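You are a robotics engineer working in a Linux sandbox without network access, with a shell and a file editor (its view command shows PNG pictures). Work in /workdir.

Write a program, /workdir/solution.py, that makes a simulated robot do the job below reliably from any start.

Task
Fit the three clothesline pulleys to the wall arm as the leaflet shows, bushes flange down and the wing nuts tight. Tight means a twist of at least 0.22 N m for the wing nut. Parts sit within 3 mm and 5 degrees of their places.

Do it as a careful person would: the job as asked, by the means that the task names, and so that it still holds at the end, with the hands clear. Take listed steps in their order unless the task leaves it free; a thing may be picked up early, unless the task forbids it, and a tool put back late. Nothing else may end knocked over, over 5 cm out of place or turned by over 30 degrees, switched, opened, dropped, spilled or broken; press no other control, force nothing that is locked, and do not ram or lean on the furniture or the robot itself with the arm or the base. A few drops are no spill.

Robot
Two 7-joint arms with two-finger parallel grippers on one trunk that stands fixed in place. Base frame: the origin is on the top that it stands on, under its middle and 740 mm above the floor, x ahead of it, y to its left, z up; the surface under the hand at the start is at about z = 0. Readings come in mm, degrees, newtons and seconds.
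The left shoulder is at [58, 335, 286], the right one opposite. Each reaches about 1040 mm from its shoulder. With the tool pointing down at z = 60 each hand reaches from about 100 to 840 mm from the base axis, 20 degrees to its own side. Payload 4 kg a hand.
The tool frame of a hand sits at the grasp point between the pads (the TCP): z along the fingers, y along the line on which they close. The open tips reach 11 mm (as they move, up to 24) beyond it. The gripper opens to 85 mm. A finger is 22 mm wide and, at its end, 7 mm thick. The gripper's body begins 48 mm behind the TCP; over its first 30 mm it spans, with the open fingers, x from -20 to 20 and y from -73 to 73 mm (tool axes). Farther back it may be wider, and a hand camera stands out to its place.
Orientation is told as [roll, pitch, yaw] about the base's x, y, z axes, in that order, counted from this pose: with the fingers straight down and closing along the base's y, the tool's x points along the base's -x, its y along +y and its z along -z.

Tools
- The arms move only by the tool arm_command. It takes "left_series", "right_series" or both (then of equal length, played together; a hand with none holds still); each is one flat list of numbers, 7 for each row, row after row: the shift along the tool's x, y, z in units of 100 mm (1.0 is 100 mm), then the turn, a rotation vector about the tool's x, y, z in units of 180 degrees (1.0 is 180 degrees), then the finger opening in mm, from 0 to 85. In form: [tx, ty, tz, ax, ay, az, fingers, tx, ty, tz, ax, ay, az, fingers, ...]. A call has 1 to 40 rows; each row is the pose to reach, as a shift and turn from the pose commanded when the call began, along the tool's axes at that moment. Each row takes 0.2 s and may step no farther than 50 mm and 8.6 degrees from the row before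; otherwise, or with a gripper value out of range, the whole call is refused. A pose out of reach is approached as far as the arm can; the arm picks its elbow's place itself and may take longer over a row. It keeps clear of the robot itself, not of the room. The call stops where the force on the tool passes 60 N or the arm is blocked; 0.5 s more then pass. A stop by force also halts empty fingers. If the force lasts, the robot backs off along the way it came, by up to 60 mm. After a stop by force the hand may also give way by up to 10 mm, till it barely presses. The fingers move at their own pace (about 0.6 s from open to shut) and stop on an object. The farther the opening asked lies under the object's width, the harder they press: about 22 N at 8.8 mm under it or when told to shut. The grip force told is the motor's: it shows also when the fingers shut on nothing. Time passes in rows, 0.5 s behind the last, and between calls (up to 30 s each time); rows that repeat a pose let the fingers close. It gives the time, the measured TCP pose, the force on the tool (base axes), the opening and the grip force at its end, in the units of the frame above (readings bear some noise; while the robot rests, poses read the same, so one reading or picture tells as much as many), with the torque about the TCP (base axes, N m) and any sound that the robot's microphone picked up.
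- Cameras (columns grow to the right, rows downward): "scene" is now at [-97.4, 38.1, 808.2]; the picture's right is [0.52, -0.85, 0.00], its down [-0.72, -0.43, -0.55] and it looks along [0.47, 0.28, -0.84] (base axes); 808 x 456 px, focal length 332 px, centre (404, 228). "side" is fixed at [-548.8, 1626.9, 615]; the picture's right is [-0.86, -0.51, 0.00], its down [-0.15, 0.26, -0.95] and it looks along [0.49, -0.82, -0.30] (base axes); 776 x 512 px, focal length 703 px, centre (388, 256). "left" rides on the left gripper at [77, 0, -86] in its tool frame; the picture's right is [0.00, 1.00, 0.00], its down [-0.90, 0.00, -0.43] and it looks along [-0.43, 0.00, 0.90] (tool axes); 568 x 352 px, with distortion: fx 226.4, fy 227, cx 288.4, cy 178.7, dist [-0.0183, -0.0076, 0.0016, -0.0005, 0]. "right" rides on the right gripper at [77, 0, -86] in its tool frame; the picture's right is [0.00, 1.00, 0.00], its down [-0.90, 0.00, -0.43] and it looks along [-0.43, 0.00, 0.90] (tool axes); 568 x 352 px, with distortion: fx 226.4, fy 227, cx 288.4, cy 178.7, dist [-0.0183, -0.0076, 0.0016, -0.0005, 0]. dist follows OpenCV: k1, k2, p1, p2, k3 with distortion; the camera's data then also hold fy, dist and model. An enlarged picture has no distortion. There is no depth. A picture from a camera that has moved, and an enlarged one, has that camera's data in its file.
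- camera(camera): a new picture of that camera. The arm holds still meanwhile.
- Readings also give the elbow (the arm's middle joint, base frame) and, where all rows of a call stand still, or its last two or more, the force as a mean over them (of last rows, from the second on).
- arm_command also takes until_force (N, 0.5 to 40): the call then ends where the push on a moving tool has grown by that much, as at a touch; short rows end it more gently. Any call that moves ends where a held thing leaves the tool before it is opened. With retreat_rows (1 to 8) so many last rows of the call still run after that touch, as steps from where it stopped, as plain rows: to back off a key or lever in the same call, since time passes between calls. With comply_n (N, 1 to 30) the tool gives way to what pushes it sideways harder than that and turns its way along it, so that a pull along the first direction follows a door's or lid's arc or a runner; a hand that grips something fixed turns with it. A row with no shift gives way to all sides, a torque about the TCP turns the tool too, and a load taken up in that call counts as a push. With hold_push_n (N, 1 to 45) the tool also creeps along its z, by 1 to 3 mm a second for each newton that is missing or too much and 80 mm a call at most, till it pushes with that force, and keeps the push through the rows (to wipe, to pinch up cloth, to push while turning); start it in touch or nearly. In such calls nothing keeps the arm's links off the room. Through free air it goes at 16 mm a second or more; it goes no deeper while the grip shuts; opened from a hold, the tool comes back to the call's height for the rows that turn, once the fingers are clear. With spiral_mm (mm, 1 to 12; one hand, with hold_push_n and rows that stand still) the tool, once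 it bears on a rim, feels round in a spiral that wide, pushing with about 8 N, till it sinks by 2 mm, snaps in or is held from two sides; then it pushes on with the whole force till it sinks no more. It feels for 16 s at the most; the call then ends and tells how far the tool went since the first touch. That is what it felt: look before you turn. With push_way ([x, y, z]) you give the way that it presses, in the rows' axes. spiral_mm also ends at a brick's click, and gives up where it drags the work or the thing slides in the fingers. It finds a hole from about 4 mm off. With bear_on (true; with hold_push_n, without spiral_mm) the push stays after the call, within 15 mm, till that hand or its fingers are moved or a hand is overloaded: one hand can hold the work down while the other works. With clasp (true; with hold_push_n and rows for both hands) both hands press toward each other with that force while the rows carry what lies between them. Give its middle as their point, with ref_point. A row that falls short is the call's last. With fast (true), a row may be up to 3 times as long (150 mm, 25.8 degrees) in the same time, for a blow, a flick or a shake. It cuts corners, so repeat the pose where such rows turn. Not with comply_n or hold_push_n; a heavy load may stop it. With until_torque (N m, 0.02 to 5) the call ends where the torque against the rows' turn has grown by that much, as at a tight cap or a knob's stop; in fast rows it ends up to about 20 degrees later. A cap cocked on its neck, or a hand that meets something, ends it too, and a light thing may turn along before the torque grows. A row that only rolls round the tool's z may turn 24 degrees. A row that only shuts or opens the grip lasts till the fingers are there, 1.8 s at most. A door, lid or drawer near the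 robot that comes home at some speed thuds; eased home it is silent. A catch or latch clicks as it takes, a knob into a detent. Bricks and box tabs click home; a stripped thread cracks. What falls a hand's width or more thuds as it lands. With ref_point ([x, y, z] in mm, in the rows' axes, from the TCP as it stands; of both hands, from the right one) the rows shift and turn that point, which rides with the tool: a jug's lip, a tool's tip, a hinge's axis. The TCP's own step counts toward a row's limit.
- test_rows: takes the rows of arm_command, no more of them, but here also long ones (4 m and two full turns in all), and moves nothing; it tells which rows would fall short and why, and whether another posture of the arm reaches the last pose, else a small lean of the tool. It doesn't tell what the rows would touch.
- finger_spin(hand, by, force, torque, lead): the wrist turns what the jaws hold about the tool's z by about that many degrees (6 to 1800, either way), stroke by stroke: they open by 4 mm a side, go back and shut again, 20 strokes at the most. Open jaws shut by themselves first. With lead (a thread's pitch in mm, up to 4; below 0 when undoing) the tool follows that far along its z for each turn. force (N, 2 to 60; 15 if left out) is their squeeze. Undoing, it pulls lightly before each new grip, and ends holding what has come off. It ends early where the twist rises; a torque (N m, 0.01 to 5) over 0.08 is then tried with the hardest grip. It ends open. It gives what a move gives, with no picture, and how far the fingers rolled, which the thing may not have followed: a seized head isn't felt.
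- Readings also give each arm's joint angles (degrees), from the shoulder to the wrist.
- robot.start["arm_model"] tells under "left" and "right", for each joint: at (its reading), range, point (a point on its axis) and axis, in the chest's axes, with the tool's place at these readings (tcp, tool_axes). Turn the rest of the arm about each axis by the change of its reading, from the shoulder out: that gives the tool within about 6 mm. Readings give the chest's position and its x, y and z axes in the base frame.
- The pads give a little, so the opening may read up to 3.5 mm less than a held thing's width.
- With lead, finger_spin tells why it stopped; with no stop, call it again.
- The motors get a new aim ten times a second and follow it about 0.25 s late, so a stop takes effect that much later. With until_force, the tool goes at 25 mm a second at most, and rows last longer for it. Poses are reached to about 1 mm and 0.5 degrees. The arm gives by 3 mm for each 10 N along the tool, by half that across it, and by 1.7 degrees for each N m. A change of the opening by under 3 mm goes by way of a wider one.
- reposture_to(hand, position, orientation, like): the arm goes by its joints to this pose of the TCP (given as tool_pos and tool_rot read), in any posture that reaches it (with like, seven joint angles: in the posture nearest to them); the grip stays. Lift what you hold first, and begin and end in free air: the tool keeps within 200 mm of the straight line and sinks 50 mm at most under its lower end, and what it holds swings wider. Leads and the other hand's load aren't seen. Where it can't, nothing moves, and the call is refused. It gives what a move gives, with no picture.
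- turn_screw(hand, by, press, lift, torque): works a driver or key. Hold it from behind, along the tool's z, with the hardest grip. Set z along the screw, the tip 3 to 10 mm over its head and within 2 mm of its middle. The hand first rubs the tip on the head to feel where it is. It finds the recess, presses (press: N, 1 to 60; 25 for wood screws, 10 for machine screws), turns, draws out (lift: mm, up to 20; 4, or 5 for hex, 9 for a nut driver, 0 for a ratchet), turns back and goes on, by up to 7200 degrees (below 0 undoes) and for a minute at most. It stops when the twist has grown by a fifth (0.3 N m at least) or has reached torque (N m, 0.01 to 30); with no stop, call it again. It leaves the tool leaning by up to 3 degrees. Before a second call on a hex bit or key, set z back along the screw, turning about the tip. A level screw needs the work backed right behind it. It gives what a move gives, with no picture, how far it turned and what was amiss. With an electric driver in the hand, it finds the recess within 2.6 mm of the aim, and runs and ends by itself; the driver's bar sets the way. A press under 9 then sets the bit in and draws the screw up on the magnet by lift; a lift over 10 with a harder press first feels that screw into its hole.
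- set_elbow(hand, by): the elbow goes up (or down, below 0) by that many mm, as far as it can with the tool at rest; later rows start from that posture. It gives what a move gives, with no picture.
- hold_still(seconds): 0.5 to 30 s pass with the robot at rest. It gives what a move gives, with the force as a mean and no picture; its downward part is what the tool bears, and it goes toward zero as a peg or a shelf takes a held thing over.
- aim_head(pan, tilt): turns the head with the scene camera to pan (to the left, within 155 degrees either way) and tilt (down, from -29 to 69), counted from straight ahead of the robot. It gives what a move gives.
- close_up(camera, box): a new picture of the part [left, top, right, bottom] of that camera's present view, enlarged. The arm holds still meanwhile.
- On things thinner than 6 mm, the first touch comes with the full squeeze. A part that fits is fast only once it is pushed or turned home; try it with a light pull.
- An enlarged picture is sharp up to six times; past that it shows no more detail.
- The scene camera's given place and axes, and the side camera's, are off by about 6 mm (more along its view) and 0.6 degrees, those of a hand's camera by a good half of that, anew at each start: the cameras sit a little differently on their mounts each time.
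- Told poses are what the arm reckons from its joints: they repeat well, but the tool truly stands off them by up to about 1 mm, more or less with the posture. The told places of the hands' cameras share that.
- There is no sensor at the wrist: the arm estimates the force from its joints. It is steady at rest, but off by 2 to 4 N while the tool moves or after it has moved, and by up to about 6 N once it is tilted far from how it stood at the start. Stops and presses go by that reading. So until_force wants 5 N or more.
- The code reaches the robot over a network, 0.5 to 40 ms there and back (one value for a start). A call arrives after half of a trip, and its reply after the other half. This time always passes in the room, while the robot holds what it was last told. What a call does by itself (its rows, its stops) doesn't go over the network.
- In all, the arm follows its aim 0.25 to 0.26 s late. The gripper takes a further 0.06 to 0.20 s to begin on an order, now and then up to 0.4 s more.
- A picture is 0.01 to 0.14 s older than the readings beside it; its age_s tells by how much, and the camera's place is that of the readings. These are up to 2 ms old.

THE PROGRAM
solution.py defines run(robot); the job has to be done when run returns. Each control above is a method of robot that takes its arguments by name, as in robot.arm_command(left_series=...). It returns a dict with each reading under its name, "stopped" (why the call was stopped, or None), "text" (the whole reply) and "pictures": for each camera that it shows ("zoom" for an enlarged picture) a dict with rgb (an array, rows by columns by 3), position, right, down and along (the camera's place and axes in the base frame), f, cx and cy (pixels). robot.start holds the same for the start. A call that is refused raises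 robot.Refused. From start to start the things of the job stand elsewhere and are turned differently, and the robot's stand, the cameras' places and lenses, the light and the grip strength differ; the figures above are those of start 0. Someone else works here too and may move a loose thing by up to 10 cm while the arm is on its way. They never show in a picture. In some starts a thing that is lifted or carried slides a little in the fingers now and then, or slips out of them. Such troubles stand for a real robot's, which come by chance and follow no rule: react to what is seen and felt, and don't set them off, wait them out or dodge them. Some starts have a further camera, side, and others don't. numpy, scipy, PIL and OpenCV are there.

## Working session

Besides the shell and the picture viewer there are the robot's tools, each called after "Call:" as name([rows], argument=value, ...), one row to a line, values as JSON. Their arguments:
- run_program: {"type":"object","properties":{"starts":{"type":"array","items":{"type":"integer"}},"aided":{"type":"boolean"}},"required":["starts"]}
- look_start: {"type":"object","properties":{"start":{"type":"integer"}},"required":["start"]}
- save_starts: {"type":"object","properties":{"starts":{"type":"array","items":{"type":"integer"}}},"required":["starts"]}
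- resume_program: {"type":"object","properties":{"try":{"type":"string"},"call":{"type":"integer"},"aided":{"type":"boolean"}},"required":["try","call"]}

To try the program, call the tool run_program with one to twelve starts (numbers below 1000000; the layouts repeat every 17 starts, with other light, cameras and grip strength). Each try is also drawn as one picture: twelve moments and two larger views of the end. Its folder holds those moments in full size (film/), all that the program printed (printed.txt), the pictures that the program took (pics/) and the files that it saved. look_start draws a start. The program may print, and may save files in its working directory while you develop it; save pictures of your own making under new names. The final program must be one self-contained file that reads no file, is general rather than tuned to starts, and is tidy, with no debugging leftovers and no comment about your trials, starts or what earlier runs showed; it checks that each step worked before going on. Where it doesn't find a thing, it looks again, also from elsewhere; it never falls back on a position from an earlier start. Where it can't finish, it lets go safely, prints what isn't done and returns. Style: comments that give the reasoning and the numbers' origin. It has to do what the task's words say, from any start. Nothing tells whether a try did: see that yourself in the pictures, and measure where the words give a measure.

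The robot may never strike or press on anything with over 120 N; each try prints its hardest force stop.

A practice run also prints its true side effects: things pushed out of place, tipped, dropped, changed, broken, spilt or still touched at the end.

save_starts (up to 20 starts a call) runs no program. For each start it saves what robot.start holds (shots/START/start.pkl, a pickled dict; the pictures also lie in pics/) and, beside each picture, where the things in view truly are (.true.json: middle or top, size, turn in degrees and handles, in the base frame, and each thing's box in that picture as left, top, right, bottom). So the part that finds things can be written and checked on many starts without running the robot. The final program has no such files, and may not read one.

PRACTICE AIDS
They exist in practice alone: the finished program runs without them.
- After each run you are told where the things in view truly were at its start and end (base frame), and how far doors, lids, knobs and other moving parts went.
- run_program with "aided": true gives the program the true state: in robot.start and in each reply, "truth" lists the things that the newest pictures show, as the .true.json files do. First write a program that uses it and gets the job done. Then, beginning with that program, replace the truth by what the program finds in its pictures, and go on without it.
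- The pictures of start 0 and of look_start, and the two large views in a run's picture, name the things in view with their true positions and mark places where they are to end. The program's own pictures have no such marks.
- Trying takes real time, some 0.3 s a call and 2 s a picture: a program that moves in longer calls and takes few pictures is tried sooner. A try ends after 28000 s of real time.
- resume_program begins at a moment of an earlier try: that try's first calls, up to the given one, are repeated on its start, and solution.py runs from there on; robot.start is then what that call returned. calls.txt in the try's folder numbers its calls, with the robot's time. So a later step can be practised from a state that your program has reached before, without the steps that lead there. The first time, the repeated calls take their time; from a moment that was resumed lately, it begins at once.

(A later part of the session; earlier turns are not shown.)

```bash
cd /workdir && cat src/70_moves.py src/75_finding.py
```

```text
# ---------------------------------------------------------------------------
# Choosing postures, and getting the arms there without touching anything.
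# ---------------------------------------------------------------------------

HOVER_Z = CLUTTER_Z + 14  # the lowest point of a hand and its load before and after each descent
JOINT_SPEED = 20.0        # degrees a second, in reposture_to
IMPOSSIBLE = 1e4          # the cost of what cannot be done
SWIVELS = (0, -30, 30)    # the elbow stays up unless it is in the way there
ROOM_GAP, ARM_GAP = 8.0, 20.0  # the least that is kept from what stands fixed, and from the other arm

# A checked way to work somewhere: the tool's pose there, the pose and joints from which it
# comes down, the balls that the arm passes through, and its drawbacks, counted as seconds.
Stance = namedtuple("Stance", "arm pose hover joints balls cost")


def hover_over(pose, carried):
    lowest = (apply(pose, carried[:, :3])[:, 2] - carried[:, 3]).min()
    return shifted(pose, Z * (HOVER_Z - lowest))


def descent(pose, carried, set_back=0.0):
    """The route straight down to a pose. Its hover may be set back from the camera's side."""
    above = hover_over(pose, carried)
    heights = np.linspace(0, above[2, 3] - pose[2, 3], 5)
    return [shifted(above, -set_back * np.cross(pose[:3, 1], -Z))] + [shifted(pose, z * Z) for z in heights]


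def airy_joints(hand, bearings, radii, heights, rolls):
    """Postures high over the table, with the elbow up and the fingers down."""
    cases = np.array(list(itertools.product(bearings, radii, heights, rolls)))
    poses = [upright(*SHOULDERS[hand][:2], height, bearing) @ frame(radius * X, turn(180 * Z) @ FINGERS_DOWN)
             for bearing, radius, height, _ in cases]
    joints = joints_for(hand, np.array(poses))
    joints[:, 6] = cases[:, 3]
    return joints[in_range(joints)]


def seconds(start, end):
    return np.abs(end - start).max(-1) / JOINT_SPEED


def alike(first, second):
    return first.arm is second.arm and np.abs(first.joints - second.joints).max() < 22


def cheapest(stances):
    return min((stance.cost for stance in stances), default=IMPOSSIBLE)


class Mover:
    def __init__(self, world, arms):
        self.world, self.arms = world, arms
        self.last = None    # the stance last gone to
        self.shunned = []   # stances at which, or on the way to which, something went wrong
        self.random = np.random.default_rng(0)

    def other(self, arm):
        return self.arms[1 - self.arms.index(arm)]

    def room_gaps(self, arm, balls):
        """For each posture's balls, how far they keep from all that is tall and stands fixed."""
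        # The other arm's shoulder stays where it is, however that arm makes room.
        other = self.other(arm).hand
        fixed = np.vstack([MAST_BALLS, pedestal_balls(other), [*SHOULDERS[other] + 20 * Z, 54 + ARM_GAP]])
        own = ball_gaps(balls[..., LINK_BALLS:, :], pedestal_balls(arm.hand)).min(-1)
        balls = balls[..., 2:, :]  # nor can its own shoulder keep farther off
        return np.minimum(np.minimum(gaps(balls, self.world.room_solids()), ball_gaps(balls, fixed)).min(-1), own)

    def stances(self, arm, routes, opening, clutter, load=None):
        """Checks routes. Each holds a hover pose, the working pose and others that are passed.

        The last joint cannot reach a span of 70 degrees, so poses that are turned by 60 at the
        most from one to the next prove that it can turn through them all.
        """
        if not routes:
            return []
        routes, found = np.array(routes), []
        carried, hand = carried_balls(opening, load), slice(LINK_BALLS, LINK_BALLS + len(hand_balls(opening)))
        for swivel in SWIVELS:
            joints = joints_for(arm.hand, routes.reshape(-1, 4, 4), swivel).reshape(len(routes), -1, 7)
            usable = np.flatnonzero(in_range(joints).all(1))
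            if not usable.size or any(stance.cost < 3 for stance in found):
                continue
            balls = arm_balls(arm.hand, *arm_at(arm.hand, joints[usable].reshape(-1, 7)), carried)
            over_table = (balls[:, hand, 2] - balls[:, hand, 3]).reshape(len(usable), -1).min(1)
            near = gaps(balls[:, hand], clutter).reshape(len(usable), -1).min(1)
            room = self.room_gaps(arm, balls).reshape(len(usable), -1).min(1)
            costs = np.maximum(12 - near, 0) + np.maximum(40 - room, 0) / 5 + abs(swivel) / 10
            for k in np.flatnonzero((over_table > 0) & (near > 1.5) & (room > ROOM_GAP)):
                hover, pose = routes[usable[k], :2]
                passed = balls.reshape(len(usable), -1, 4)[k]
                found.append(self.rated(Stance(arm, pose, hover, joints[usable[k], 0], passed, costs[k])))
        return found

    def airy_stances(self, arm, radii, rolls):
        joints = airy_joints(arm.hand, range(-150, 180, 25), radii, (220, 380), rolls)
        elbows, poses = arm_at(arm.hand, joints)
        balls = arm_balls(arm.hand, elbows, poses, arm.carried_balls())
        room = self.room_gaps(arm, balls)
        return [self.rated(Stance(arm, poses[k], poses[k], joints[k], balls[k], max(40 - room[k], 0) / 2))
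                for k in np.flatnonzero(room > ROOM_GAP)]

    def switch_cost(self, arm):
        """The arm that worked last mostly has to make room for the other."""
        return 7.0 if self.last and self.last.arm is not arm else 0.0

    def rated(self, stance):
        return stance._replace(cost=stance.cost + 15 * sum(alike(stance, old) for old in self.shunned))

    def effort(self, stance):
        return stance.cost + seconds(stance.arm.joints(), stance.joints) + self.switch_cost(stance.arm)

    def shun_last(self):
        if self.last:
            self.shunned.append(self.last)

    def spare_room(self, arm, joints, others, offsets=0.0):
        """For each posture, how much more than needed it keeps from room, other balls and clutter."""
        balls = arm_balls(arm.hand, *arm_at(arm.hand, joints), arm.carried_balls()) + offsets
        return np.array([self.room_gaps(arm, balls) - ROOM_GAP, ball_gaps(balls, others).min(1) - ARM_GAP,
                         (balls[..., 2] - balls[..., 3]).min(1) - CLUTTER_Z - 3])

    def route(self, stance, others, patience=0):
        """The quickest row of postures to the stance that avoids these balls; None if there is none.

        It passes through raised and airy postures and, with patience, through random ones near those.
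        """
        arm, postures = stance.arm, [stance.arm.joints(), stance.joints]
        between = []
        for joints, pose in zip(postures, (arm.pose(), stance.hover)):
            raised = np.array([shifted(pose, Z * rise) for rise in (60, 180)])
            bearings = heading(pose[:3, 3] - SHOULDERS[arm.hand]) + span(20, 20)
            between += [*(joints_for(arm.hand, raised, swivel) for swivel in SWIVELS),
                        airy_joints(arm.hand, bearings, (280, 450), (220, 380), [np.clip(joints[6], -140, 140)])]
        between = np.vstack(between)
        between = np.vstack([between, self.random.normal(self.random.choice([*postures, *between], 150 * patience), 15)])
        between = between[in_range(between) & (self.spare_room(arm, between, others) >= 0).all(0)]
        postures = np.vstack([postures, between[:120]])
        model_error = np.r_[arm.pose()[:3, 3] - arm_at(arm.hand, postures[:1])[1][0, :3, 3], 0]

        @lru_cache(None)
        def is_free(first, second):
            # In reposture_to all joints turn evenly; 2.5 degrees are 35 mm at full reach.
            change = postures[second] - postures[first]
            share = np.linspace(0, 1, 4 + int(np.abs(change).max() / 2.5))[:, None]
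            joints = postures[first] + change * share
            spare = self.spare_room(arm, joints, others, (1 - share[:, None]) * model_error * (first == 0))
            # An arm that stands too near to something may leave, but come no nearer.
            allowed = np.minimum(spare[:, :1] - 2, 0) if first == 0 else 0
            # reposture_to refuses a way on which the tool sinks by 50 mm.
            heights = arm_at(arm.hand, joints)[1][:, 2, 3]
            return (spare >= allowed).all() and heights.min() > heights[[0, -1]].min() - 40

        times = 1 + seconds(postures[:, None], postures)
        for _ in range(1500):
            before, way = dijkstra(times, indices=0, return_predecessors=True)[1], [1]
            if before[1] < 0:
                break
            while way[0]:
                way.insert(0, before[way[0]])
            blocked = next((leg for leg in zip(way, way[1:]) if not is_free(*leg)), None)
            if blocked is None:
                return list(postures[way])
            times[blocked] = times[blocked[::-1]] = np.inf
        return None

    def run_route(self, arm, postures):
        for start, end in zip(postures, postures[1:]):
            # reposture_to refuses wide arcs: one of 75 degrees stays within its 200 mm.
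            count = 1 + int(np.abs(end - start)[:6].max() / 75)
            for joints in np.linspace(start, end, count + 1)[1:]:
                arm.reposture(arm_at(arm.hand, joints[None])[1][0], joints)

    def rise(self, arm):
        hover = hover_over(arm.aim, arm.carried_balls())
        if hover[2, 3] > arm.aim[2, 3] + 6:
            arm.move(hover, stride=12.0)

    def make_room(self, arm, stance):
        """Takes the arm well away from the other's stance; returns the other's route there, or None."""
        def drawback(parked):
            gap = ball_gaps(stance.balls, parked.balls)
            return self.effort(parked) - np.minimum(gap, 250).mean() / 20 - min(gap.min(), 100) / 5

        parkings = sorted((parked for parked in self.airy_stances(arm, (280, 400), [0])
                           if ball_gaps(stance.balls, parked.balls).min() > ARM_GAP), key=drawback)
        for patience in (0, 2):
            if self.route(stance, NO_BALLS, patience):
                for parked in parkings[:4] if patience else parkings:
                    away = self.route(parked, stance.arm.balls(), patience)
                    way = away and self.route(stance, parked.balls, patience)
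                    if way:
                        self.run_route(arm, away)
                        return way
        return None

    def travel(self, stances, drawback=None):
        """Goes to the hover of the best stance to which there is a way, and returns that stance."""
        for arm in self.arms:
            self.rise(arm)
        stances = sorted(stances, key=drawback or self.effort)
        for _ in range(5):
            if not stances:
                break
            self.last = stance = stances[0]
            other = self.other(stance.arm)
            wide_berth = other.balls() + (0, 0, 0, 2 * ARM_GAP)
            way = ball_gaps(stance.balls, wide_berth).min() > ARM_GAP and self.route(stance, wide_berth)
            way = way or self.make_room(other, stance)
            if way:
                self.run_route(stance.arm, way)
                return stance
            self.shun_last()
            stances = [rest for rest in stances if not alike(rest, stance)]
        raise Trouble("no posture with a free way to it reaches the place")

    def approach(self, stances, look):
        """Goes to one of stances() and looks, and again if that shows things to be elsewhere."""
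        found = stances()
        for _ in range(4):
            there = self.travel(found)
            look(there.arm)
            found = stances()
            # From this near, the hand can go on without a planned route.
            near = [stance for stance in found if alike(stance, there) and apart(stance.hover, there.hover) < 25]
            if near and min(map(self.effort, near)) < min(map(self.effort, found)) + 5:
                return min(near, key=self.effort)
        raise Trouble("the place is not where it is seen from afar")


# ---------------------------------------------------------------------------
# Finding things in pictures. The table is blue, and nothing on it is.
# ---------------------------------------------------------------------------

LEAFLET_OUTLINE = np.array([(0, -1, 0), (0, -1, 0) + LEAFLET_TOP / LEAFLET_HALF_WIDTH,
                            (0, 1, 0) + LEAFLET_TOP / LEAFLET_HALF_WIDTH, (0, 1, 0)]) * LEAFLET_HALF_WIDTH
DECK_OUTLINE = np.array([(-180, -27, DECK_Z), (140, -27, DECK_Z), (140, 27, DECK_Z), (-180, 27, DECK_Z)])
GOOD_FIT = 0.45    # the support of a right model is 0.55 to 0.9, that of a wrong one about 0.3
GOOD_CLUE = 0.25   # the clues to a part are 0.3 to 1.5, those of the bare table 0 to 0.3
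# Bushes are orange and guards green: the mix of levels that shows it, and a limit halfway
# between the parts' values and the table's.
WARMTH = (1, 0, -1)
TINTS = {BUSHES: (WARMTH, 0.55), GUARDS: ((-1, 1, 0), 0.13)}
CELL = 4           # mm; the table is searched for clues at this spacing
# Leeways: what rests on the table may shift and turn about the upright; what leans may lie anyhow.
RESTING, LEANING = (9, 9, 0.5, 0.2, 0.2, 5), (9, 9, 9, 10, 10, 10)


def blueness(levels):
    return levels @ (-1, -1, 2)


def find_table(views):
    """The table's pose: the rectangle of its size that holds the most blue, as seen from above."""
    cell, half = 20, 1500
    x, y = np.meshgrid(span(half, cell), span(half, cell))
    ground = np.dstack([x, y, 0 * x])
    blue = np.array([view.sample(blueness(view.levels()), ground) for view in views])
    # What lies right before the robot is mostly table, and what lies far off is not.
    near = np.nanpercentile(blue[:, length(ground - 250 * X) < 350], 70)
    far = np.nanmedian(blue[:, length(ground) > 1100])
    votes = np.sign(np.nansum(np.sign(blue - (0.45 * near + 0.55 * far)), 0)).astype(np.float32)
    found = []
    for yaw in span(90, 1.5):
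        pixels = (ground @ turn(yaw * Z).T)[..., :2].astype(np.float32) / cell + half / cell
        shares = cv2.blur(cv2.remap(votes, pixels, None, cv2.INTER_LINEAR), [2 * side // cell + 1 for side in TABLE_HALF])
        found.append((shares.max(), upright(0, 0, 0, yaw) @ frame(ground.reshape(-1, 3)[shares.argmax()])))
    share, table = best_fit(found)
    # The robot stands near the free edge, so the wall is on the far side of the middle.
    return share, table if table[:3, 3] @ table[:3, 0] > 0 else table @ upright(0, 0, 0, 180)


def find_leaflet(view, about, shifts, turns, band):
    yaws = heading(about[:3, 0]) + span(turns, 5)
    return find_outline(view, view.levels().mean(2), LEAFLET_OUTLINE, 0.3, yaws, apply(about, grid(band, *shifts)), band)


def find_deck(view, about, shifts):
    places = apply(about, grid(12, *shifts))
    return find_outline(view, -blueness(view.levels()), DECK_OUTLINE, 0.15, span(90, 4), places, 12)


def contrasts(view, table):
    """Each pixel's levels over those of the bare table round it."""
    rows, columns = np.indices(view.blocked.shape)
    ground = apply(inverse(table), view.on_level(np.dstack([columns, rows]), 0))
    bare = np.all(np.abs(ground[..., :2]) < TABLE_HALF, -1) & (view.blocked == 0)
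    filled = np.where(bare[..., None], view.rgb, np.median(view.rgb[bare], 0) if bare.any() else 0)
    # The median spans at least 126 mm, twice the size of the largest part.
    around = cv2.medianBlur(shrunk(np.uint8(filled), 6 * max(view.scale, 1)), 21)
    return view.levels() - np.log(cv2.resize(around, tuple(view.size)) + 8.0)


def tinted(contrast, kind, share=1.0):
    """The pixels that have at least this share of the kind's tint."""
    way, limit = TINTS[kind]
    return contrast @ way >= share * limit


def crookedness(view, contrast):
    """How strongly edges run more than one way near each pixel, as a shadow's or the deck's do not."""
    free = cv2.erode(1 - view.blocked, np.ones((11, 11)))
    gx, gy = (cv2.Sobel(np.float32(contrast.mean(2)), cv2.CV_32F, *order, scale=1 / 8) * free
              for order in ((1, 0), (0, 1)))
    xx, yy, xy = (cv2.GaussianBlur(product, (0, 0), 5 * view.scale) for product in (gx * gx, gy * gy, gx * gy))
    return np.sqrt(np.maximum((xx + yy) / 2 - np.hypot((xx - yy) / 2, xy), 0))


def likeliest(view, contrast, kind, area, half):
    """The strongest clue to a part of the kind within the half sizes round a pose, and its place."""
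    blur = kind.radius() / 2
    if kind in TINTS:
        clues = tinted(contrast, kind)
    elif kind is SHEAVES:  # cream: warm even in the shade, bright even in glare, and not plain as the deck is
        clues = (contrast[..., 0] > np.where(contrast @ WARMTH > 0.1, -0.1, 0.35)) * 20 * crookedness(view, contrast)
    else:  # nuts mirror what is round them, and show only by their many edges
        clues, blur = 10 * crookedness(view, contrast), CELL
    x, y = np.meshgrid(span(half[0], CELL), span(half[1], CELL))
    places = apply(area, np.dstack([x, y, np.full(x.shape, 0.7 * kind.height)]))
    clues = np.nan_to_num(view.sample(clues, places)) * (view.pixels_per_mm(places) > 0.35)
    clues = cv2.GaussianBlur(clues, (0, 0), blur / CELL)
    return clues.max(), places.reshape(-1, 3)[clues.argmax()]


def come_to_rest(view, kind, pose):
    """The part as it must lie if it is seen at this pose, with its axes named in one fixed way."""
    if kind is SHEAVES and tilt(pose) > 90:  # it is the same both ways up
        pose = pose @ frame(kind.height * Z, turn(180 * X))
    if tilt(pose) < 8:
        pose = levelled(pose)
    elif tilt(pose) > 172:
        pose = levelled(pose @ frame(axes=turn(180 * X))) @ frame(axes=turn(180 * X))
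    if not kind.period:  # the y of a round part lies level
        pose = pose @ upright(0, 0, 0, heading(pose[2, :3]))
    # Its size tells its distance only roughly; unless it lies on something, the table tells it.
    lowest, ray = apply(pose, kind.shape.corners)[:, 2].min(), pose[:3, 3] - view.eye
    return Part(kind, shifted(pose, -ray * lowest / ray[2]) if lowest < 6 else pose)


def find_resting(view, kind, axes, place):
    """Looks for the part near the place, with these axes or any turn of them about the upright."""
    turns = kind.turns(90) if axes[2, 2] ** 2 > 0.99 else [180 * Z]
    return locate(view, kind.shape, kind.lying(axes, place), (20 * X, 20 * Y), RESTING, turns)


def find_leaning(view, kind, place):
    """Looks for the part near the place, tipped in any way and at any height."""
    rolls = (0, 45, 90, 135) if kind.period else [0]
    poses = [kind.lying(turn(bearing * Z) @ tipped(angle, roll), place) for bearing, angle, roll
             in itertools.product(range(0, 360, 15), range(0, 91 if kind is SHEAVES else 181, 15), rolls)]
    step = kind.radius() / 10
    rough = search(view, kind.shape, poses, grid(step, 20 * X, 20 * Y), step)[:8]
    return best_fit(locate(view, kind.shape, pose, (5 * step * X, 5 * step * Y), LEANING, 6 * np.eye(3))
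                    for _, pose in rough)


def identify(view, kind, point, table, thorough):
    """The part of the kind that stands near the point or, if thorough, lies there anyhow; else None."""
    place = view.on_level(view.project(point), kind.height / 2)
    if thorough and kind in TINTS:
        # Among so many poses, some would fit the edges of other things.
        own = cv2.medianBlur(np.uint8(tinted(contrasts(view, table), kind, 0.7)), 5)
        view.heeded = np.float32(cv2.distanceTransform(1 - own, cv2.DIST_L2, 3) < 3 * view.scale)
    support, pose = best_fit(find_resting(view, kind, axes, place) for axes in kind.rests[:None if thorough else 1])
    if thorough and support < 0.8:
        leaning = find_leaning(view, kind, place)
        support, pose = best_fit([(support, pose), (leaning[0] - 0.1, leaning[1])])
    return come_to_rest(view, kind, pose) if support > GOOD_FIT else None
```

```bash
cd /workdir && cat src/80_survey.py
```

```text
# ---------------------------------------------------------------------------
# Looking: keeps the world's record true to what the cameras show.
# ---------------------------------------------------------------------------


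class Survey:
    def __init__(self, link, world, mover):
        self.link, self.world, self.mover = link, world, mover
        self.head = link.readings["head pan, tilt"]
        self.cells = grid(25, (TABLE_HALF[0] - 25) * X, (TABLE_HALF[1] - 25) * Y)  # in the table's frame
        self.promise = np.ones(len(self.cells))  # how much a look at each cell is worth
        self.astray = set()                      # kinds of which a part may have tumbled

    def block_robot(self, sight, stance=None):
        """Blocks the robot as it stands, or as it would with one arm at the stance."""
        balls = [stance.balls if stance and stance.arm is arm else arm.balls() for arm in self.mover.arms]
        sight.block_balls(np.vstack([TRUNK_BALLS, *balls]), 4)
        return sight

    def block_furniture(self, sight):
        """Blocks the leaflet and all that rises above the deck."""
        for box in self.world.leaflet_solids(self.world.doubt) + self.world.wall_arm_solids()[1:]:
            sight.block(points_in(box, HAND_ERROR / 2))
        return sight

    # --- The room and the wall arm ---

    def head_view(self, pan):
        self.link.call("aim_head", pan=float(self.head[0] + pan), tilt=float(self.head[1]))
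        rows, columns = self.link.robot.start["pictures"]["scene"]["rgb"].shape[:2]
        reply = self.link.call("close_up", camera="scene", box=[0, 0, columns, rows])
        return self.block_robot(View(reply["pictures"]["zoom"]))

    def find_room(self):
        """Finds table, leaflet and wall arm roughly, with the head."""
        for arm in self.mover.arms:  # above the leaflet, wherever it stands
            arm.move(shifted(arm.aim, Z * max(LEAFLET_TOP[2] + 110 - arm.aim[2, 3], 0)), stride=30.0)
        views = [self.head_view(pan) for pan in (-50, 50, 0)]
        share, table = find_table(views)
        whole = (TABLE_HALF[0] * X, TABLE_HALF[1] * Y)
        for view in reversed(views):
            leaflet_score, leaflet = find_leaflet(view, table, whole, 45, 16)
            view.block(apply(leaflet, LEAFLET_OUTLINE))
            deck_score, deck = find_deck(view, table, whole)
            if share > 0.25 and min(leaflet_score, deck_score) > 0.5:
                self.world.table, self.world.leaflet, self.world.wall_arm = table, leaflet, deck
                self.expect_near(deck, 400)
                return
        self.head = (self.head[0] + 20, self.head[1] - 4)
        raise Trouble("table, leaflet and wall arm are not all seen")

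    def go_to_see(self, worth):
        """Takes a hand to the high posture whose sight is worth most for its time.

        Returns that arm, or None if no sight is worth anything.
        """
        stances = []
        for arm in self.mover.arms:
            for stance in self.mover.airy_stances(arm, (280, 430, 580), (-120, -60, 0, 60, 120)):
                value = worth(self.block_robot(arm.camera.sight(stance.pose), stance))
                if value > 0:
                    stances.append(stance._replace(cost=(40 + self.mover.effort(stance)) / value))
        return self.mover.travel(stances, lambda stance: stance.cost).arm if stances else None

    def overview(self, points):
        """A hand's picture that shows as many of these points as may be."""
        arm = self.go_to_see(lambda sight: (sight.sees(points, 25).mean() ** 2
                                            * min(sight.pixels_per_mm(points).min(), 0.45)))
        if arm is None:
            raise Trouble("no hand can get a view of the work")
        return self.block_robot(arm.camera.whole())

    def measure_leaflet(self):
        outline = apply(self.world.leaflet, LEAFLET_OUTLINE)
        view = self.overview(np.vstack([np.linspace(a, b, 5) for a, b in zip(outline, np.roll(outline, 1, 0))]))
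        score, leaflet = find_leaflet(view, self.world.leaflet, (60 * X, 60 * Y), 5, 12)
        if score < 0.5:
            raise Trouble("the leaflet is not seen well")
        self.world.leaflet, self.world.doubt = leaflet, HAND_ERROR

    def measure_wall_arm(self):
        """Finds the wall arm from above. It may have been moved by 100 mm since it was last seen."""
        world = self.world
        view = self.overview(apply(world.wall_arm, grid(50, 200 * X, 50 * Y) - 20 * X))
        view.block(apply(world.leaflet, LEAFLET_OUTLINE))
        score, deck = find_deck(view, world.wall_arm, (160 * X, 130 * Y))
        # The deck is the same both ways round; the wall plate tells its ends apart.
        support, pose = best_fit(locate(view, WALL_ARM, way, (10 * X, 10 * Y), (9, 9, 0.5, 0.1, 0.1, 2),
                                        screens=[part.screen() for part in replace(world, wall_arm=way).stacks()])
                                 for way in (deck, deck @ upright(-40, 0, 0, 180)))
        if score < 0.4 or support < GOOD_FIT:
            raise Trouble("the wall arm is not seen well")
        world.wall_arm, world.wall_arm_sure = upright(*pose[:2, 3], 0, heading(pose[:3, 0])), True

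    def refit_wall_arm(self, arm, index):
        """From above a stud: the deck's edges give the wall arm's turn, and that stud its place."""
        world, axes = self.world, self.world.wall_arm[:3, :3]
        view = self.block_robot(arm.camera.whole())
        for part in world.stacks():
            view.block(points_in(part.solid(), 2))
        support, pose = locate(view, WALL_ARM, world.wall_arm, [10 * axes[:, 1]], (0.1, 3, 0.3, 0.1, 0.1, 2), axes=axes)
        self.trust_wall_arm(support > GOOD_FIT)
        world.wall_arm = upright(*pose[:2, 3], 0, heading(pose[:3, 0]))

        def anchor(shape, pose, shifts, screens):
            view = arm.camera.around(apply(pose, shape.middle), shape.radius + 22)
            support, found = locate(view, shape, pose, shifts, (9, 9, 0.1, 0.1, 0.1, 1),
                                    screens=[arm.finger_screen(), arm.held().screen(), *screens])
            # A stud's thread glitters, so its support can be as low as 0.45.
            if support > GOOD_FIT - 0.1:
                world.wall_arm = shifted(world.wall_arm, (found - pose)[:3, 3] * (1, 1, 0))
            return support > GOOD_FIT - 0.1

        # The top part is easy to find but has 1 mm of play; then the stud's end is not mistaken.
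        shifts = (12 * axes[:, 0], 4 * axes[:, 1])
        if world.fitted[index]:
            self.trust_wall_arm(anchor(*world.stack(index)[-1].screen(), shifts, [(STUD, world.stud(index))]))
            anchor(STUD, world.stud(index), (1.5 * X, 1.5 * Y), [part.screen() for part in world.stack(index)])
        else:
            self.trust_wall_arm(anchor(STUD, world.stud(index), shifts, []))

    def trust_wall_arm(self, seen):
        if not seen:
            self.world.wall_arm_sure = False
            raise Trouble("the wall arm is not where it was")

    # --- Loose parts ---

    def expect_near(self, pose, reach):
        """Makes all the table worth a look again, and most of all what lies within reach of the pose."""
        distances = length((apply(self.world.table, self.cells) - pose[:3, 3])[:, :2])
        self.promise = np.maximum(self.promise, 1 + 50 * np.exp(-(distances / reach) ** 2))

    def lose(self, part):
        """Notes that the part has fallen or been moved, and may now lie anyhow."""
        self.world.loose = [other for other in self.world.loose if other is not part]
        self.astray.add(part.kind)
        self.expect_near(part.pose, 120)

    def covered(self, sight):
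        """The cells of the table on which a part would show well."""
        points = apply(self.world.table, self.cells) + 10 * Z
        return sight.sees(points, 20) & (sight.pixels_per_mm(points) > 0.4)

    def scan(self, arm):
        """Adds to the record the missing parts that this hand sees, and any that has come near it."""
        world = self.world
        view = self.block_furniture(self.block_robot(arm.camera.whole()))
        self.promise[self.covered(view)] = 0
        contrast, blocked = contrasts(view, world.table), view.blocked
        for kind in filter(world.lacking, KINDS):
            thorough, view.blocked = kind in self.astray and world.misses(kind), blocked.copy()
            if not thorough:
                view.block(points_in(world.wall_arm_solids()[0], HAND_ERROR / 2))
            for _ in range(7):
                for part in world.loose:
                    view.block(points_in(part.solid(), 5))
                area = world.table, np.subtract(TABLE_HALF, 15 if thorough else 60)
                if not world.misses(kind):
                    area = upright(*arm.aim[:2, 3]), (80, 80)
                clue, place = likeliest(view, contrast, kind, *area)
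                if clue < GOOD_CLUE * (0.8 if thorough else 1):
                    break
                view.block(place + grid(16, 16 * X, 16 * Y))
                self.note(identify(arm.camera.around(place, 55), kind, place, world.table, thorough))

    def note(self, part):
        world = self.world
        if part is None or any(length(part.middle() - known.middle()) < 15 for known in world.loose):
            return
        index = world.stud_through(part)
        if index is None:
            world.loose.append(part)
        elif index in world.lacking(part.kind):
            world.unchecked.add(index)

    def search(self, kind):
        """Looks over the table until all parts of the kind are known, or all of it is seen."""
        world = self.world
        while world.misses(kind) and not world.unchecked:
            before = self.promise.sum()
            arm = self.go_to_see(lambda sight: self.promise[self.covered(self.block_furniture(sight))].sum())
            if arm:
                self.scan(arm)
            if world.misses(kind) and self.promise.sum() > before - 5:
                self.lose(Part(kind, world.wall_arm))
                if not world.of_kind(kind):
                    world.unchecked.update(world.lacking(kind))
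                    raise Trouble(f"no {kind.name} is to be seen")
                return

    def refit_loose(self, arm, part):
        view = arm.camera.around(part.middle(), part.kind.radius() + 25)
        seen = identify(view, part.kind, part.middle(), self.world.table, part.kind in self.astray)
        if seen is None:
            self.lose(part)
            raise Trouble(f"the {part.kind.name} is no longer there")
        part.pose = seen.pose

    def calibrate(self, arm):
        """Finds where the hand's camera truly sits, from one part seen from three sides."""
        world, hand = self.world, hand_balls(arm.opening())
        parts = [part for part in world.loose if part.stands()] + [top for index in range(3) for top in world.stack(index)[-1:]]
        for part in sorted(parts, key=lambda part: apart(part.pose, arm.pose()) + 5 * part.pose[2, 3]):
            routes = [[hover_over(part.pose @ upright(0, 0, 0, yaw + more) @ frame(axes=FINGERS_DOWN), hand)
                       for more in (0, 0, 45, 90, 135, 180)] for yaw in range(0, 360, 30)]
            stances = self.mover.stances(arm, routes, arm.opening(), [])
            if stances:
                break
        else:
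            raise Trouble(f"the {arm.hand} hand has no part to adjust its camera on")
        self.mover.travel(stances)
        sightings = []
        for angle in (0, 90, 90):
            if angle:
                arm.roll(-angle)
            view = arm.camera.around(part.middle(), part.kind.radius() + 22)
            support, pose = locate(view, part.kind.shape, part.pose, (16 * X, 16 * Y), (9, 9, 9, 0.3, 0.3, 5),
                                   part.kind.turns(8), [arm.finger_screen()])
            if support < GOOD_FIT:
                self.trust_wall_arm(part.stands())
                self.lose(part)
                raise Trouble(f"the {part.kind.name} is no longer there")
            sightings.append((view.told, apply(inverse(view.pose), pose[:3, 3])))

        def misses(guess):
            # Over so small a range of distances, a turn of the camera acts as a shift does.
            place = np.r_[guess[3:], part.pose[2, 3]]
            return np.concatenate([apply(told, guess[:3] + seen) - place for told, seen in sightings])

        fit = least_squares(misses, np.r_[0, 0, 0, part.pose[:2, 3]])
        if length(fit.fun.reshape(-1, 3)[:, :2]).max() > 1.2:
            raise Trouble("the three views of a part do not agree")
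        arm.camera.mounting, arm.camera.calibrated = frame(fit.x[:3]), True

    # --- Parts in the fingers and on the studs ---

    def refit_load(self, arm):
        """Measures how the part sits in the fingers. It can slide and tip only between the pads."""
        part, axes, screens = arm.held(), arm.pose()[:3, :3], [arm.finger_screen()]
        view = arm.camera.around(part.middle(), part.kind.radius() + 16)
        shape, (x, y, z) = part.kind.shape, axes.T
        firm = locate(view, shape, part.pose, (4 * x, y), (3, 1, 0.1, 0.2, 0.2, 2), screens=screens, axes=axes)
        slid = locate(view, shape, part.pose, (12 * x, y, 12 * z), (3, 1, 3, 1, 6, 2), [40 * y], screens, axes)
        support, pose = best_fit([firm, (slid[0] - 0.05, slid[1])])
        if support < GOOD_FIT:
            raise Trouble(f"the {part.kind.name} does not sit as it should in the fingers")
        arm.load.pose = inverse(arm.pose()) @ pose

    def find_on_stud(self, arm, index, part, turns, height_leeway):
        """The pose in the stud's frame at which this part of it is seen, or None if it is not."""
        stud, kind = self.world.stud(index), part.kind
        view = arm.camera.around(apply(stud, part.middle()), kind.radius() + 14)
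        screens = [arm.finger_screen(), (STUD, stud)]
        screens += [other.screen() for other in self.world.stack(index) if other.kind is not kind]
        support, pose = locate(view, kind.shape, stud @ part.pose, (8 * X, 8 * Y), (4, 4, height_leeway, 0.5, 0.5, 5),
                               kind.turns(turns), screens)
        return inverse(stud) @ pose if support > GOOD_FIT and apart(pose, stud) < 8 else None

    def inspect_stud(self, arm, index):
        """Records a part that is newly on the stud, as fitted if it sits right; tells whether there is one."""
        world, kind = self.world, self.world.next_kind(index)
        pose = self.find_on_stud(arm, index, Part(kind, upright(0, 0, kind.seat_z)), 90, 3)
        if pose is None:
            return False
        world.unchecked.discard(index)
        yaw = heading(pose[:3, 0])
        # A guard that is not square to the deck stands on it, 7 mm too high.
        if kind is NUTS or (pose[2, 3] < kind.seat_z + 4 and (kind is not GUARDS or abs(wrapped(yaw, 180)) < 5)):
            height = np.clip(pose[2, 3], NUT_TIGHT_Z, kind.seat_z) if kind is NUTS else kind.seat_z
            world.fitted[index].append(Part(kind, upright(0, 0, height, yaw)))
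        else:
            world.loose.append(Part(kind, world.stud(index) @ pose))
            self.astray.add(kind)
        return True

    def doubt_nut(self, index, reason):
        """Ends the step, to look anew for the wall arm and for the nut on this stud."""
        self.world.fitted[index].pop()
        self.world.unchecked.add(index)
        self.world.wall_arm_sure = False
        raise Trouble(reason)

    def follow_nut(self, arm, index, turns):
        """Looks where the nut is now. That shows, too, if the wall arm has given way a little."""
        world, nut = self.world, self.world.fitted[index][-1]
        pose = self.find_on_stud(arm, index, nut, turns, 0.5)
        if pose is None:
            self.doubt_nut(index, "the wing nut is not seen on its stud")
        world.wall_arm = world.wall_arm @ frame(pose[:3, 3] * (1, 1, 0))
        nut.pose = upright(0, 0, np.clip(pose[2, 3], NUT_TIGHT_Z, NUTS.seat_z), heading(pose[:3, 0]))
```

```bash
cd /workdir && cat src/90_job.py
```

```text
# ---------------------------------------------------------------------------
# The job.
# ---------------------------------------------------------------------------

# The hand leans only where it could not reach otherwise, or to stand up a part that has tumbled.
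LEANS = (0, -5, 5, -10, 10, -17, 17, -25, 25, -33, 33, -40)
STUD_LEAN, MOST_LEAN = 26, 63
RELAY_COST = 30.0   # seconds for putting a part down and taking it anew
SET_BACK = 45.0     # so far back, a held part does not hide the stud from the hand's camera
MOST_SLIDE = 42.0   # the wall arm has to end within 50 mm of where it stood
HUB_WIDTH = 18.0
PASS_WINGS = 56.0   # the opening at which the fingers go round the 41 mm wings
STROKE = 210.0      # a half turn, and the play of the wings between the pads
TWIST = 0.5         # N m: the 0.22 that is asked for, and twice the reading's noise

Way = namedtuple("Way", "arm load cost")  # a way of holding a part


def tool_poses(place, load, most_lean=MOST_LEAN):
    """The tool's poses with its load at the place, for each turn that leaves the part the same."""
    poses = [place @ upright(0, 0, 0, yaw) @ inverse(load.pose) for yaw in load.kind.yaws()]
    return [pose for pose in poses if angle_between(pose[:3, 2], -Z) < most_lean]


def by_cost(way):
    return way.cost


class Planner:
    """Works out where and how the hands can work. It moves nothing."""

    def __init__(self, world, mover):
        self.world, self.mover = world, mover

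    def pick_stances(self, arm, load, part):
        routes = [descent(pose, hand_balls(load.opening())) for pose in tool_poses(part.pose, load)]
        clutter = self.world.clutter_solids(but_part=part, but_stud=self.world.stud_through(part))
        return self.mover.stances(arm, routes, load.opening(), clutter)

    def stud_stances(self, arm, load, index):
        kind, stud = load.kind, self.world.stud(index, load.kind.seat_z)
        carried, routes = carried_balls(load.opening(), load), []
        for yaw in range(0, 180, 15) if kind is NUTS else [0]:
            for pose in tool_poses(stud @ upright(0, 0, 0, yaw), load, STUD_LEAN):
                routes.append(descent(pose, carried, SET_BACK))
                if kind is NUTS:  # it gets a quarter turn before it is let go
                    routes[-1] += [turned_about(pose, stud[:3, 3], angle * Z) for angle in (-45, -90)]
        return self.mover.stances(arm, routes, load.opening(), self.world.clutter_solids(but_stud=index), load)

    def table_stances(self, arm, load, rest, near, suits):
        """Stances for putting the load down in the open, with the axes of the rest, as suits(part) wants."""
        world, kind = self.world, load.kind
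        spots = apply(world.table, grid(50, (TABLE_HALF[0] - 100) * X, (TABLE_HALF[1] - 100) * Y))
        balls = np.c_[spots + 15 * Z, np.full(len(spots), kind.radius())]
        free = np.minimum(gaps(balls, world.clutter_solids() + world.room_solids()) - 40,
                          ball_gaps(balls, TRUNK_BALLS) - 80)
        spots = sorted(spots[free > 0], key=lambda spot: length(spot - near))
        bearings = range(0, 360 if rest[2, 2] < 0.99 else kind.period or 1, 45)
        carried = carried_balls(load.opening(), load)
        for spot, bearing in itertools.product(spots[:60], bearings):
            place = kind.lying(turn(bearing * Z) @ rest, spot)
            routes = [descent(pose, carried) for pose in tool_poses(place, load, MOST_LEAN + 10)]
            found = self.mover.stances(arm, routes, load.opening(), world.clutter_solids(), load)
            if cheapest(found) < 5 and suits(Part(kind, place)):
                return found
        return []

    def turning_stances(self, arms, index, shift=0 * X):
        """Stances whose pose is the end of a stroke, and whose hover is above its beginning."""
        world = replace(self.world, wall_arm=shifted(self.world.wall_arm, shift))
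        routes = []
        for yaw in range(0, 360, 15):
            # The tips stay clear of the guard, and well below the hub's top at 11 mm.
            end = world.stud(index, NUT_TIGHT_Z + 3.5 + tip_reach(HUB_WIDTH)) @ frame(axes=turn(yaw * Z) @ FINGERS_DOWN)
            stroke = [end @ upright(0, 0, 0, -angle) for angle in np.linspace(0, STROKE, 9)]
            routes.append([hover_over(stroke[-1], hand_balls(PASS_WINGS)), *stroke])
        return [stance._replace(cost=2 * stance.cost) for arm in arms
                for stance in self.mover.stances(arm, routes, PASS_WINGS, world.clutter_solids(but_stud=index))]

    def best_shift(self):
        """The shift of the wall arm that best lets the hands turn the nuts that are left."""
        def drawback(shift):
            return length(shift) / 5 + max(cheapest(self.turning_stances(self.mover.arms, index, shift))
                                           for index in set(range(3)) - self.world.tight)

        def is_free(shift):
            rim = apply(self.world.wall_arm, [*(grid(15, 165 * X, 30 * Y) - 20 * X), *(grid(15, 45 * Y) - 180 * X)])
            balls = np.c_[rim + shift + 10 * Z, np.full(len(rim), 10)]
            others = self.world.room_solids() + [part.solid() for part in self.world.loose]
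            return min(gaps(balls, others).min(), ball_gaps(balls, TRUNK_BALLS).min()) > 0

        if drawback(0 * X) < 15:
            return 0 * X
        shifts = [shift for shift in grid(10, 40 * X, 40 * Y)
                  if length(shift) > 15 and length(self.world.slid + shift) < MOST_SLIDE and is_free(shift)]
        return min([0 * X, *shifts], key=drawback)

    def deck_stances(self, shift):
        """Stances for sliding the wall arm. The fingers take the deck halfway between two studs."""
        routes = []
        for x, yaw in itertools.product((-52, 52), (0, 180)):
            pose = self.world.wall_arm @ upright(x, 0, 3 + tip_reach(54), yaw) @ frame(axes=FINGERS_DOWN)
            routes.append(descent(pose, hand_balls(76.0)) + descent(shifted(pose, shift), hand_balls(76.0)))
        return [stance for arm in self.mover.arms
                for stance in self.mover.stances(arm, routes, 76.0, [part.solid() for part in self.world.loose])]

    def pairing(self, kind):
        """Pairs the standing parts with the studs. Returns the easiest pair as (part, stud, way to
        take it, way to fit it), or None. If the two ways differ, the part is put down between."""
        parts, studs = [part for part in self.world.of_kind(kind) if part.stands()], self.world.lacking(kind)
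        if not parts:
            return None
        for leans in (LEANS[:1], LEANS):
            loads = {lean: kind.grip(kind.holds[0], lean) for lean in leans}
            ways = [Way(arm, load, 0.04 * lean ** 2 + self.mover.switch_cost(arm))
                    for arm in self.mover.arms for lean, load in loads.items() if load]
            extra = np.array([way.cost for way in ways])
            taking = np.array([[cheapest(self.pick_stances(arm, load, part)) for arm, load, _ in ways] for part in parts])
            fitting = np.array([[cheapest(self.stud_stances(arm, load, index)) for arm, load, _ in ways] for index in studs])
            # For each part, stud, way to take and way to fit.
            costs = (taking + extra)[:, None, :, None] + fitting[:, None] + (1 - np.eye(len(ways))) * (RELAY_COST + extra)
            best = costs.min((2, 3))
            pairs = list(zip(*linear_sum_assignment(best)))
            if max(best[pair] for pair in pairs) < 10:
                break
        k, m = min(pairs, key=lambda pair: best[pair])
        take, fit = np.unravel_index(costs[k, m].argmin(), costs.shape[2:])
        return (parts[k], studs[m], ways[take], ways[fit]) if best[k, m] < IMPOSSIBLE else None

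    def regrips(self, part, rest):
        """The ways to take the part, as it lies, so that it can be put down with the axes of the rest."""
        kind, ways = part.kind, []
        for hold, lean in itertools.product(kind.holds, range(-180, 180, 6)):
            wrist = turn(hold.yaw * Z) @ turn(lean * Y) @ Z  # the way to it, in the part's frame
            ups = [max((axes[2] @ turn(yaw * Z) for yaw in kind.yaws()), key=wrist.dot)
                   for axes in (part.pose[:3, :3], rest)]
            leans = np.array([angle_between(up, wrist) for up in ups])
            load = leans.max() < MOST_LEAN and kind.grip(hold, lean, ups)
            for arm in self.mover.arms if load else []:
                cost = cheapest(self.pick_stances(arm, load, part)) + leans @ leans / 200 + 10 * (hold is not kind.holds[0])
                if cost < IMPOSSIBLE:
                    ways.append(Way(arm, load, cost + self.mover.switch_cost(arm)))
        return ways


class Job:
    def __init__(self, robot):
        link = Link(robot)
        self.world = World()
        self.arms = [Arm(link, "left"), Arm(link, "right")]
        self.mover = Mover(self.world, self.arms)
        self.survey = Survey(link, self.world, self.mover)
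        self.planner = Planner(self.world, self.mover)

    # --- Handling parts ---

    def pick(self, way, part):
        arm, load, name = way.arm, way.load, part.kind.name
        if not arm.camera.calibrated:
            self.survey.calibrate(arm)

        def look(arm):
            self.survey.refit_loose(arm, part)
            self.survey.scan(arm)

        arm.set_fingers(load.opening())
        stance = self.mover.approach(lambda: self.planner.pick_stances(arm, load, part), look)
        if arm.feel(stance.hover, stance.pose) and arm.pose()[2, 3] > stance.pose[2, 3] + 3:
            self.world.wall_arm_sure = False
            self.survey.lose(part)
            raise Trouble(f"the fingers met something above the {name}")
        if not arm.close_on(load.width):
            self.survey.lose(part)
            raise Trouble(f"the fingers did not close on the {name}")
        self.world.loose.remove(part)
        arm.load = replace(load)
        self.mover.rise(arm)

    def let_go(self, arm):
        arm.load = None
        arm.set_fingers(arm.opening() + FINGER_SPARE)
        self.mover.rise(arm)

    def put_down(self, arm, rest=None, suits=bool):
        """Puts the held part on a free spot: with the axes of the rest, or else as it hangs."""
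        kind, near = arm.load.kind, (arm.aim[:3, 3] + self.world.wall_arm[:3, 3]) / 2
        if rest is None:
            rest = kind.rests[0] if tilt(arm.held().pose) < 25 else arm.held().pose[:3, :3]

        def look(arm):
            self.survey.scan(arm)
            with suppress(Trouble):  # however it sits, the table is found by touch
                self.survey.refit_load(arm)

        stance = self.mover.approach(lambda: self.planner.table_stances(arm, arm.load, rest, near, suits), look)
        if not arm.feel(stance.hover, shifted(stance.pose, 6 * Z)):
            arm.feel(shifted(stance.pose, -1.5 * Z), stride=2.5)
        if arm.pose()[2, 3] > stance.pose[2, 3] + 20:
            raise Trouble(f"the {kind.name} met something above the table")
        self.world.loose.append(Part(kind, stance.pose @ arm.load.pose))
        self.let_go(arm)

    def rescue(self, part):
        """Stands a part upright in the open. Where that takes two grips, this is the first, and
        leaves the part on its side. Tells whether there is a way."""
        standing, on_side = part.kind.rests[:2]
        for rest, suits in ((standing, bool), (on_side, lambda placed: self.planner.regrips(placed, standing))):
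            way = min(self.planner.regrips(part, rest), key=by_cost, default=None)
            if way:
                self.pick(way, part)
                self.put_down(way.arm, rest, suits)
                return True
        return False

    def mount(self, arm, index):
        """Puts the held part on the stud."""
        kind, world = arm.load.kind, self.world

        def look(arm):
            self.survey.refit_wall_arm(arm, index)
            self.survey.refit_load(arm)

        for _ in range(3):
            stance = self.mover.approach(lambda: self.planner.stud_stances(arm, arm.load, index), look)
            entry = shifted(stance.pose, Z * (STUD_TOP_Z + 4 - kind.seat_z))
            world.unchecked.add(index)
            arm.move(hover_over(stance.pose, arm.carried_balls()), entry, stride=10.0)
            arm.settle()
            arm.feel(entry, shifted(stance.pose, -1.5 * Z), stride=2.5)
            if arm.held().pose[2, 3] < kind.seat_z + 1.8:
                break
            self.mover.rise(arm)
        else:
            raise Trouble(f"the {kind.name} does not go onto the stud")
        if kind is NUTS:
            arm.swing(world.stud(index)[:3, 3], -90)
        self.let_go(arm)
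        if not self.survey.inspect_stud(arm, index):
            self.survey.lose(Part(kind, world.stud(index)))
            raise Trouble(f"the {kind.name} is not seen on its stud")

    def check_stud(self, index):
        """Takes a look at a stud on which a part may have come to sit."""
        kind = self.world.next_kind(index)
        loads = filter(None, (kind.grip(kind.holds[0], lean) for lean in (0, -20, 20)))
        stances = [stance for load, arm in itertools.product(loads, self.arms) if arm.camera.calibrated
                   for stance in self.planner.stud_stances(arm, load, index)]
        self.world.unchecked.discard(index)
        arm = self.mover.travel(stances).arm
        arm.set_fingers(85)
        self.survey.inspect_stud(arm, index)

    def fit_one(self, kind):
        world = self.world
        self.survey.search(kind)
        if world.unchecked or any(self.rescue(part) for part in world.of_kind(kind) if not part.stands()):
            return
        if kind is NUTS and self.shift_wall_arm():
            return
        pair = self.planner.pairing(kind)
        if pair is None:
            if not any(self.rescue(part) for part in world.of_kind(kind) if part.stands()):
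                # The record may be wrong about what is in the way.
                world.loose, world.wall_arm_sure = [], False
                self.survey.lose(Part(kind, world.wall_arm))
                raise Trouble(f"no {kind.name} can be brought to a stud")
            return
        part, index, taker, fitter = pair
        self.pick(taker, part)
        if fitter is taker:
            self.mount(taker.arm, index)
        else:
            self.put_down(taker.arm, kind.rests[0],
                          lambda placed: cheapest(self.planner.pick_stances(fitter.arm, fitter.load, placed)) < 4)

    # --- Tightening ---

    def shift_wall_arm(self):
        """Slides the wall arm a little if a stud is too near the robot or the leaflet for turning
        a nut on it. Tells whether it did."""
        shift = self.planner.best_shift()
        if not shift.any():
            return False
        stance = self.mover.travel(self.planner.deck_stances(shift))
        arm, self.world.wall_arm_sure = stance.arm, False
        arm.set_fingers(76.0)
        if arm.feel(stance.hover, stance.pose) or not arm.close_on(54):
            raise Trouble("the fingers did not close on the wall arm")
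        self.world.slid = self.world.slid + shift
        arm.move(shifted(arm.aim, shift), stride=3.0)
        self.let_go(arm)
        return True

    def twist(self, arm, stroke):
        """Turns the gripped nut by the stroke at the most; returns the angle, and whether the twist was reached."""
        start = heading(arm.aim[:3, 0])

        def turned():
            return wrapped(start - heading(arm.aim[:3, 0]) - 90) + 90

        # Pressed down with about 10 N, the light wall arm holds on to the table rather than turn along.
        arm.move(shifted(arm.aim, -4.5 * Z))
        if arm.roll(stroke, until_torque=0.25):
            arm.move(shifted(arm.aim, -4.5 * Z))  # the stop has ended the push
            twists = [0.0]
            while turned() < stroke:
                arm.roll(3)
                twists.append(arm.reading("torque")[2])
                if np.mean(twists[-2:]) > TWIST:
                    return turned(), True
        return turned(), False

    def tighten(self, index):
        """Runs the nut down by half turns. It is held by its hub with the wings across the
        pads, whose edges then drive the wings; held by its tips it would slip at 0.2 N m."""
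        world, nut = self.world, self.world.fitted[index][-1]
        if self.shift_wall_arm():
            return
        best = min(self.planner.turning_stances(self.arms, index), key=self.mover.effort, default=None)
        if best is None:
            raise Trouble("no hand can turn the wing nut")
        arm = best.arm
        if not arm.camera.calibrated:
            self.survey.calibrate(arm)
        arm.set_fingers(PASS_WINGS)
        end = self.mover.approach(lambda: self.planner.turning_stances([arm], index),
                                  lambda _: self.survey.follow_nut(arm, index, 90)).pose
        seat = world.stud(index, NUT_TIGHT_Z)

        def before_end(axis):
            return heading(axis) - heading(end[:3, 1])

        # The nut has about 13 half turns to go.
        for _ in range(22):
            pose = world.stud(index) @ nut.pose
            now = wrapped(before_end(arm.aim[:3, 1]) - 105) + 105
            if arm.feel(shifted(end, (pose - seat)[:3, 3]) @ upright(0, 0, 0, -now)):
                self.survey.doubt_nut(index, "the fingers met something beside the wing nut")
            # A stroke under 50 degrees could not tighten. The closing pads push the wings into line.
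            stroke = min((before_end(pose[:3, 0]) - 50) % 180 + 50, STROKE)
            arm.roll(now - stroke)
            if not arm.close_on(HUB_WIDTH):
                self.survey.doubt_nut(index, "the fingers did not close on the wing nut's hub")
            turned, firm = self.twist(arm, stroke)
            nut.pose = upright(0, 0, -PITCH * turned / 360, -turned) @ nut.pose
            arm.set_fingers(PASS_WINGS)
            self.survey.follow_nut(arm, index, 45)
            if firm:
                if nut.pose[2, 3] > NUT_TIGHT_Z + 3:
                    self.survey.doubt_nut(index, "the wing nut sticks above its seat")
                world.tight.add(index)
                world.wall_arm_sure = False  # the last twist may have turned it
                return
        raise Trouble("the wing nut does not get tight")

    # --- The order of things ---

    def free_hand(self, arm):
        """Lets go of all but a carried part, and comes up."""
        if arm.has_lost_load():
            self.survey.lose(arm.held())
            arm.load = None
        if not arm.load and arm.fingers == 0:
            self.let_go(arm)
        self.mover.rise(arm)

    def next_step(self):
        """What is to be done next, or None if the job is done."""
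        world = self.world
        if world.table is None:
            return self.survey.find_room
        if world.doubt > HAND_ERROR:
            return self.survey.measure_leaflet
        if len(world.tight) == 3:
            return None
        if not world.wall_arm_sure:
            return self.survey.measure_wall_arm
        steps = [partial(self.put_down, arm) for arm in self.arms if arm.load]
        steps += [partial(self.check_stud, index) for index in world.unchecked]
        steps += [partial(self.tighten, index) for index in set(range(3)) - set(world.lacking(NUTS)) - world.tight]
        steps += [partial(self.fit_one, kind) for kind in KINDS if world.lacking(kind)]
        return steps[0]

    def work(self):
        """Takes one step after another: about 25 if nothing goes wrong."""
        troubles = 0
        for _ in range(90):
            try:
                for arm in self.arms:
                    self.free_hand(arm)
                step = self.next_step()
                if step is None or troubles > 25:
                    return
                step()
            except Trouble as trouble:
                print(f"Trying anew: {trouble}.")
                troubles += 1
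                self.mover.shun_last()

    def withdraw(self, arm):
        with suppress(Trouble):
            self.free_hand(arm)
            if arm.load:
                self.put_down(arm)
        with suppress(Trouble):
            if arm.aim[2, 3] < 2 * HOVER_Z:
                self.mover.travel(self.mover.airy_stances(arm, (280, 400), [0]))

    def report(self):
        undone = [f"{kind.name} on stud {index + 1}" for kind in KINDS for index in self.world.lacking(kind)]
        undone += [f"tightening stud {index + 1}" for index in range(3) if index not in self.world.tight]
        print("Not done: " + ", ".join(undone) + "." if undone else "All three pulleys are fitted and tight.")


def run(robot):
    job = Job(robot)
    job.work()
    for arm in job.arms:
        job.withdraw(arm)
    job.report()
```

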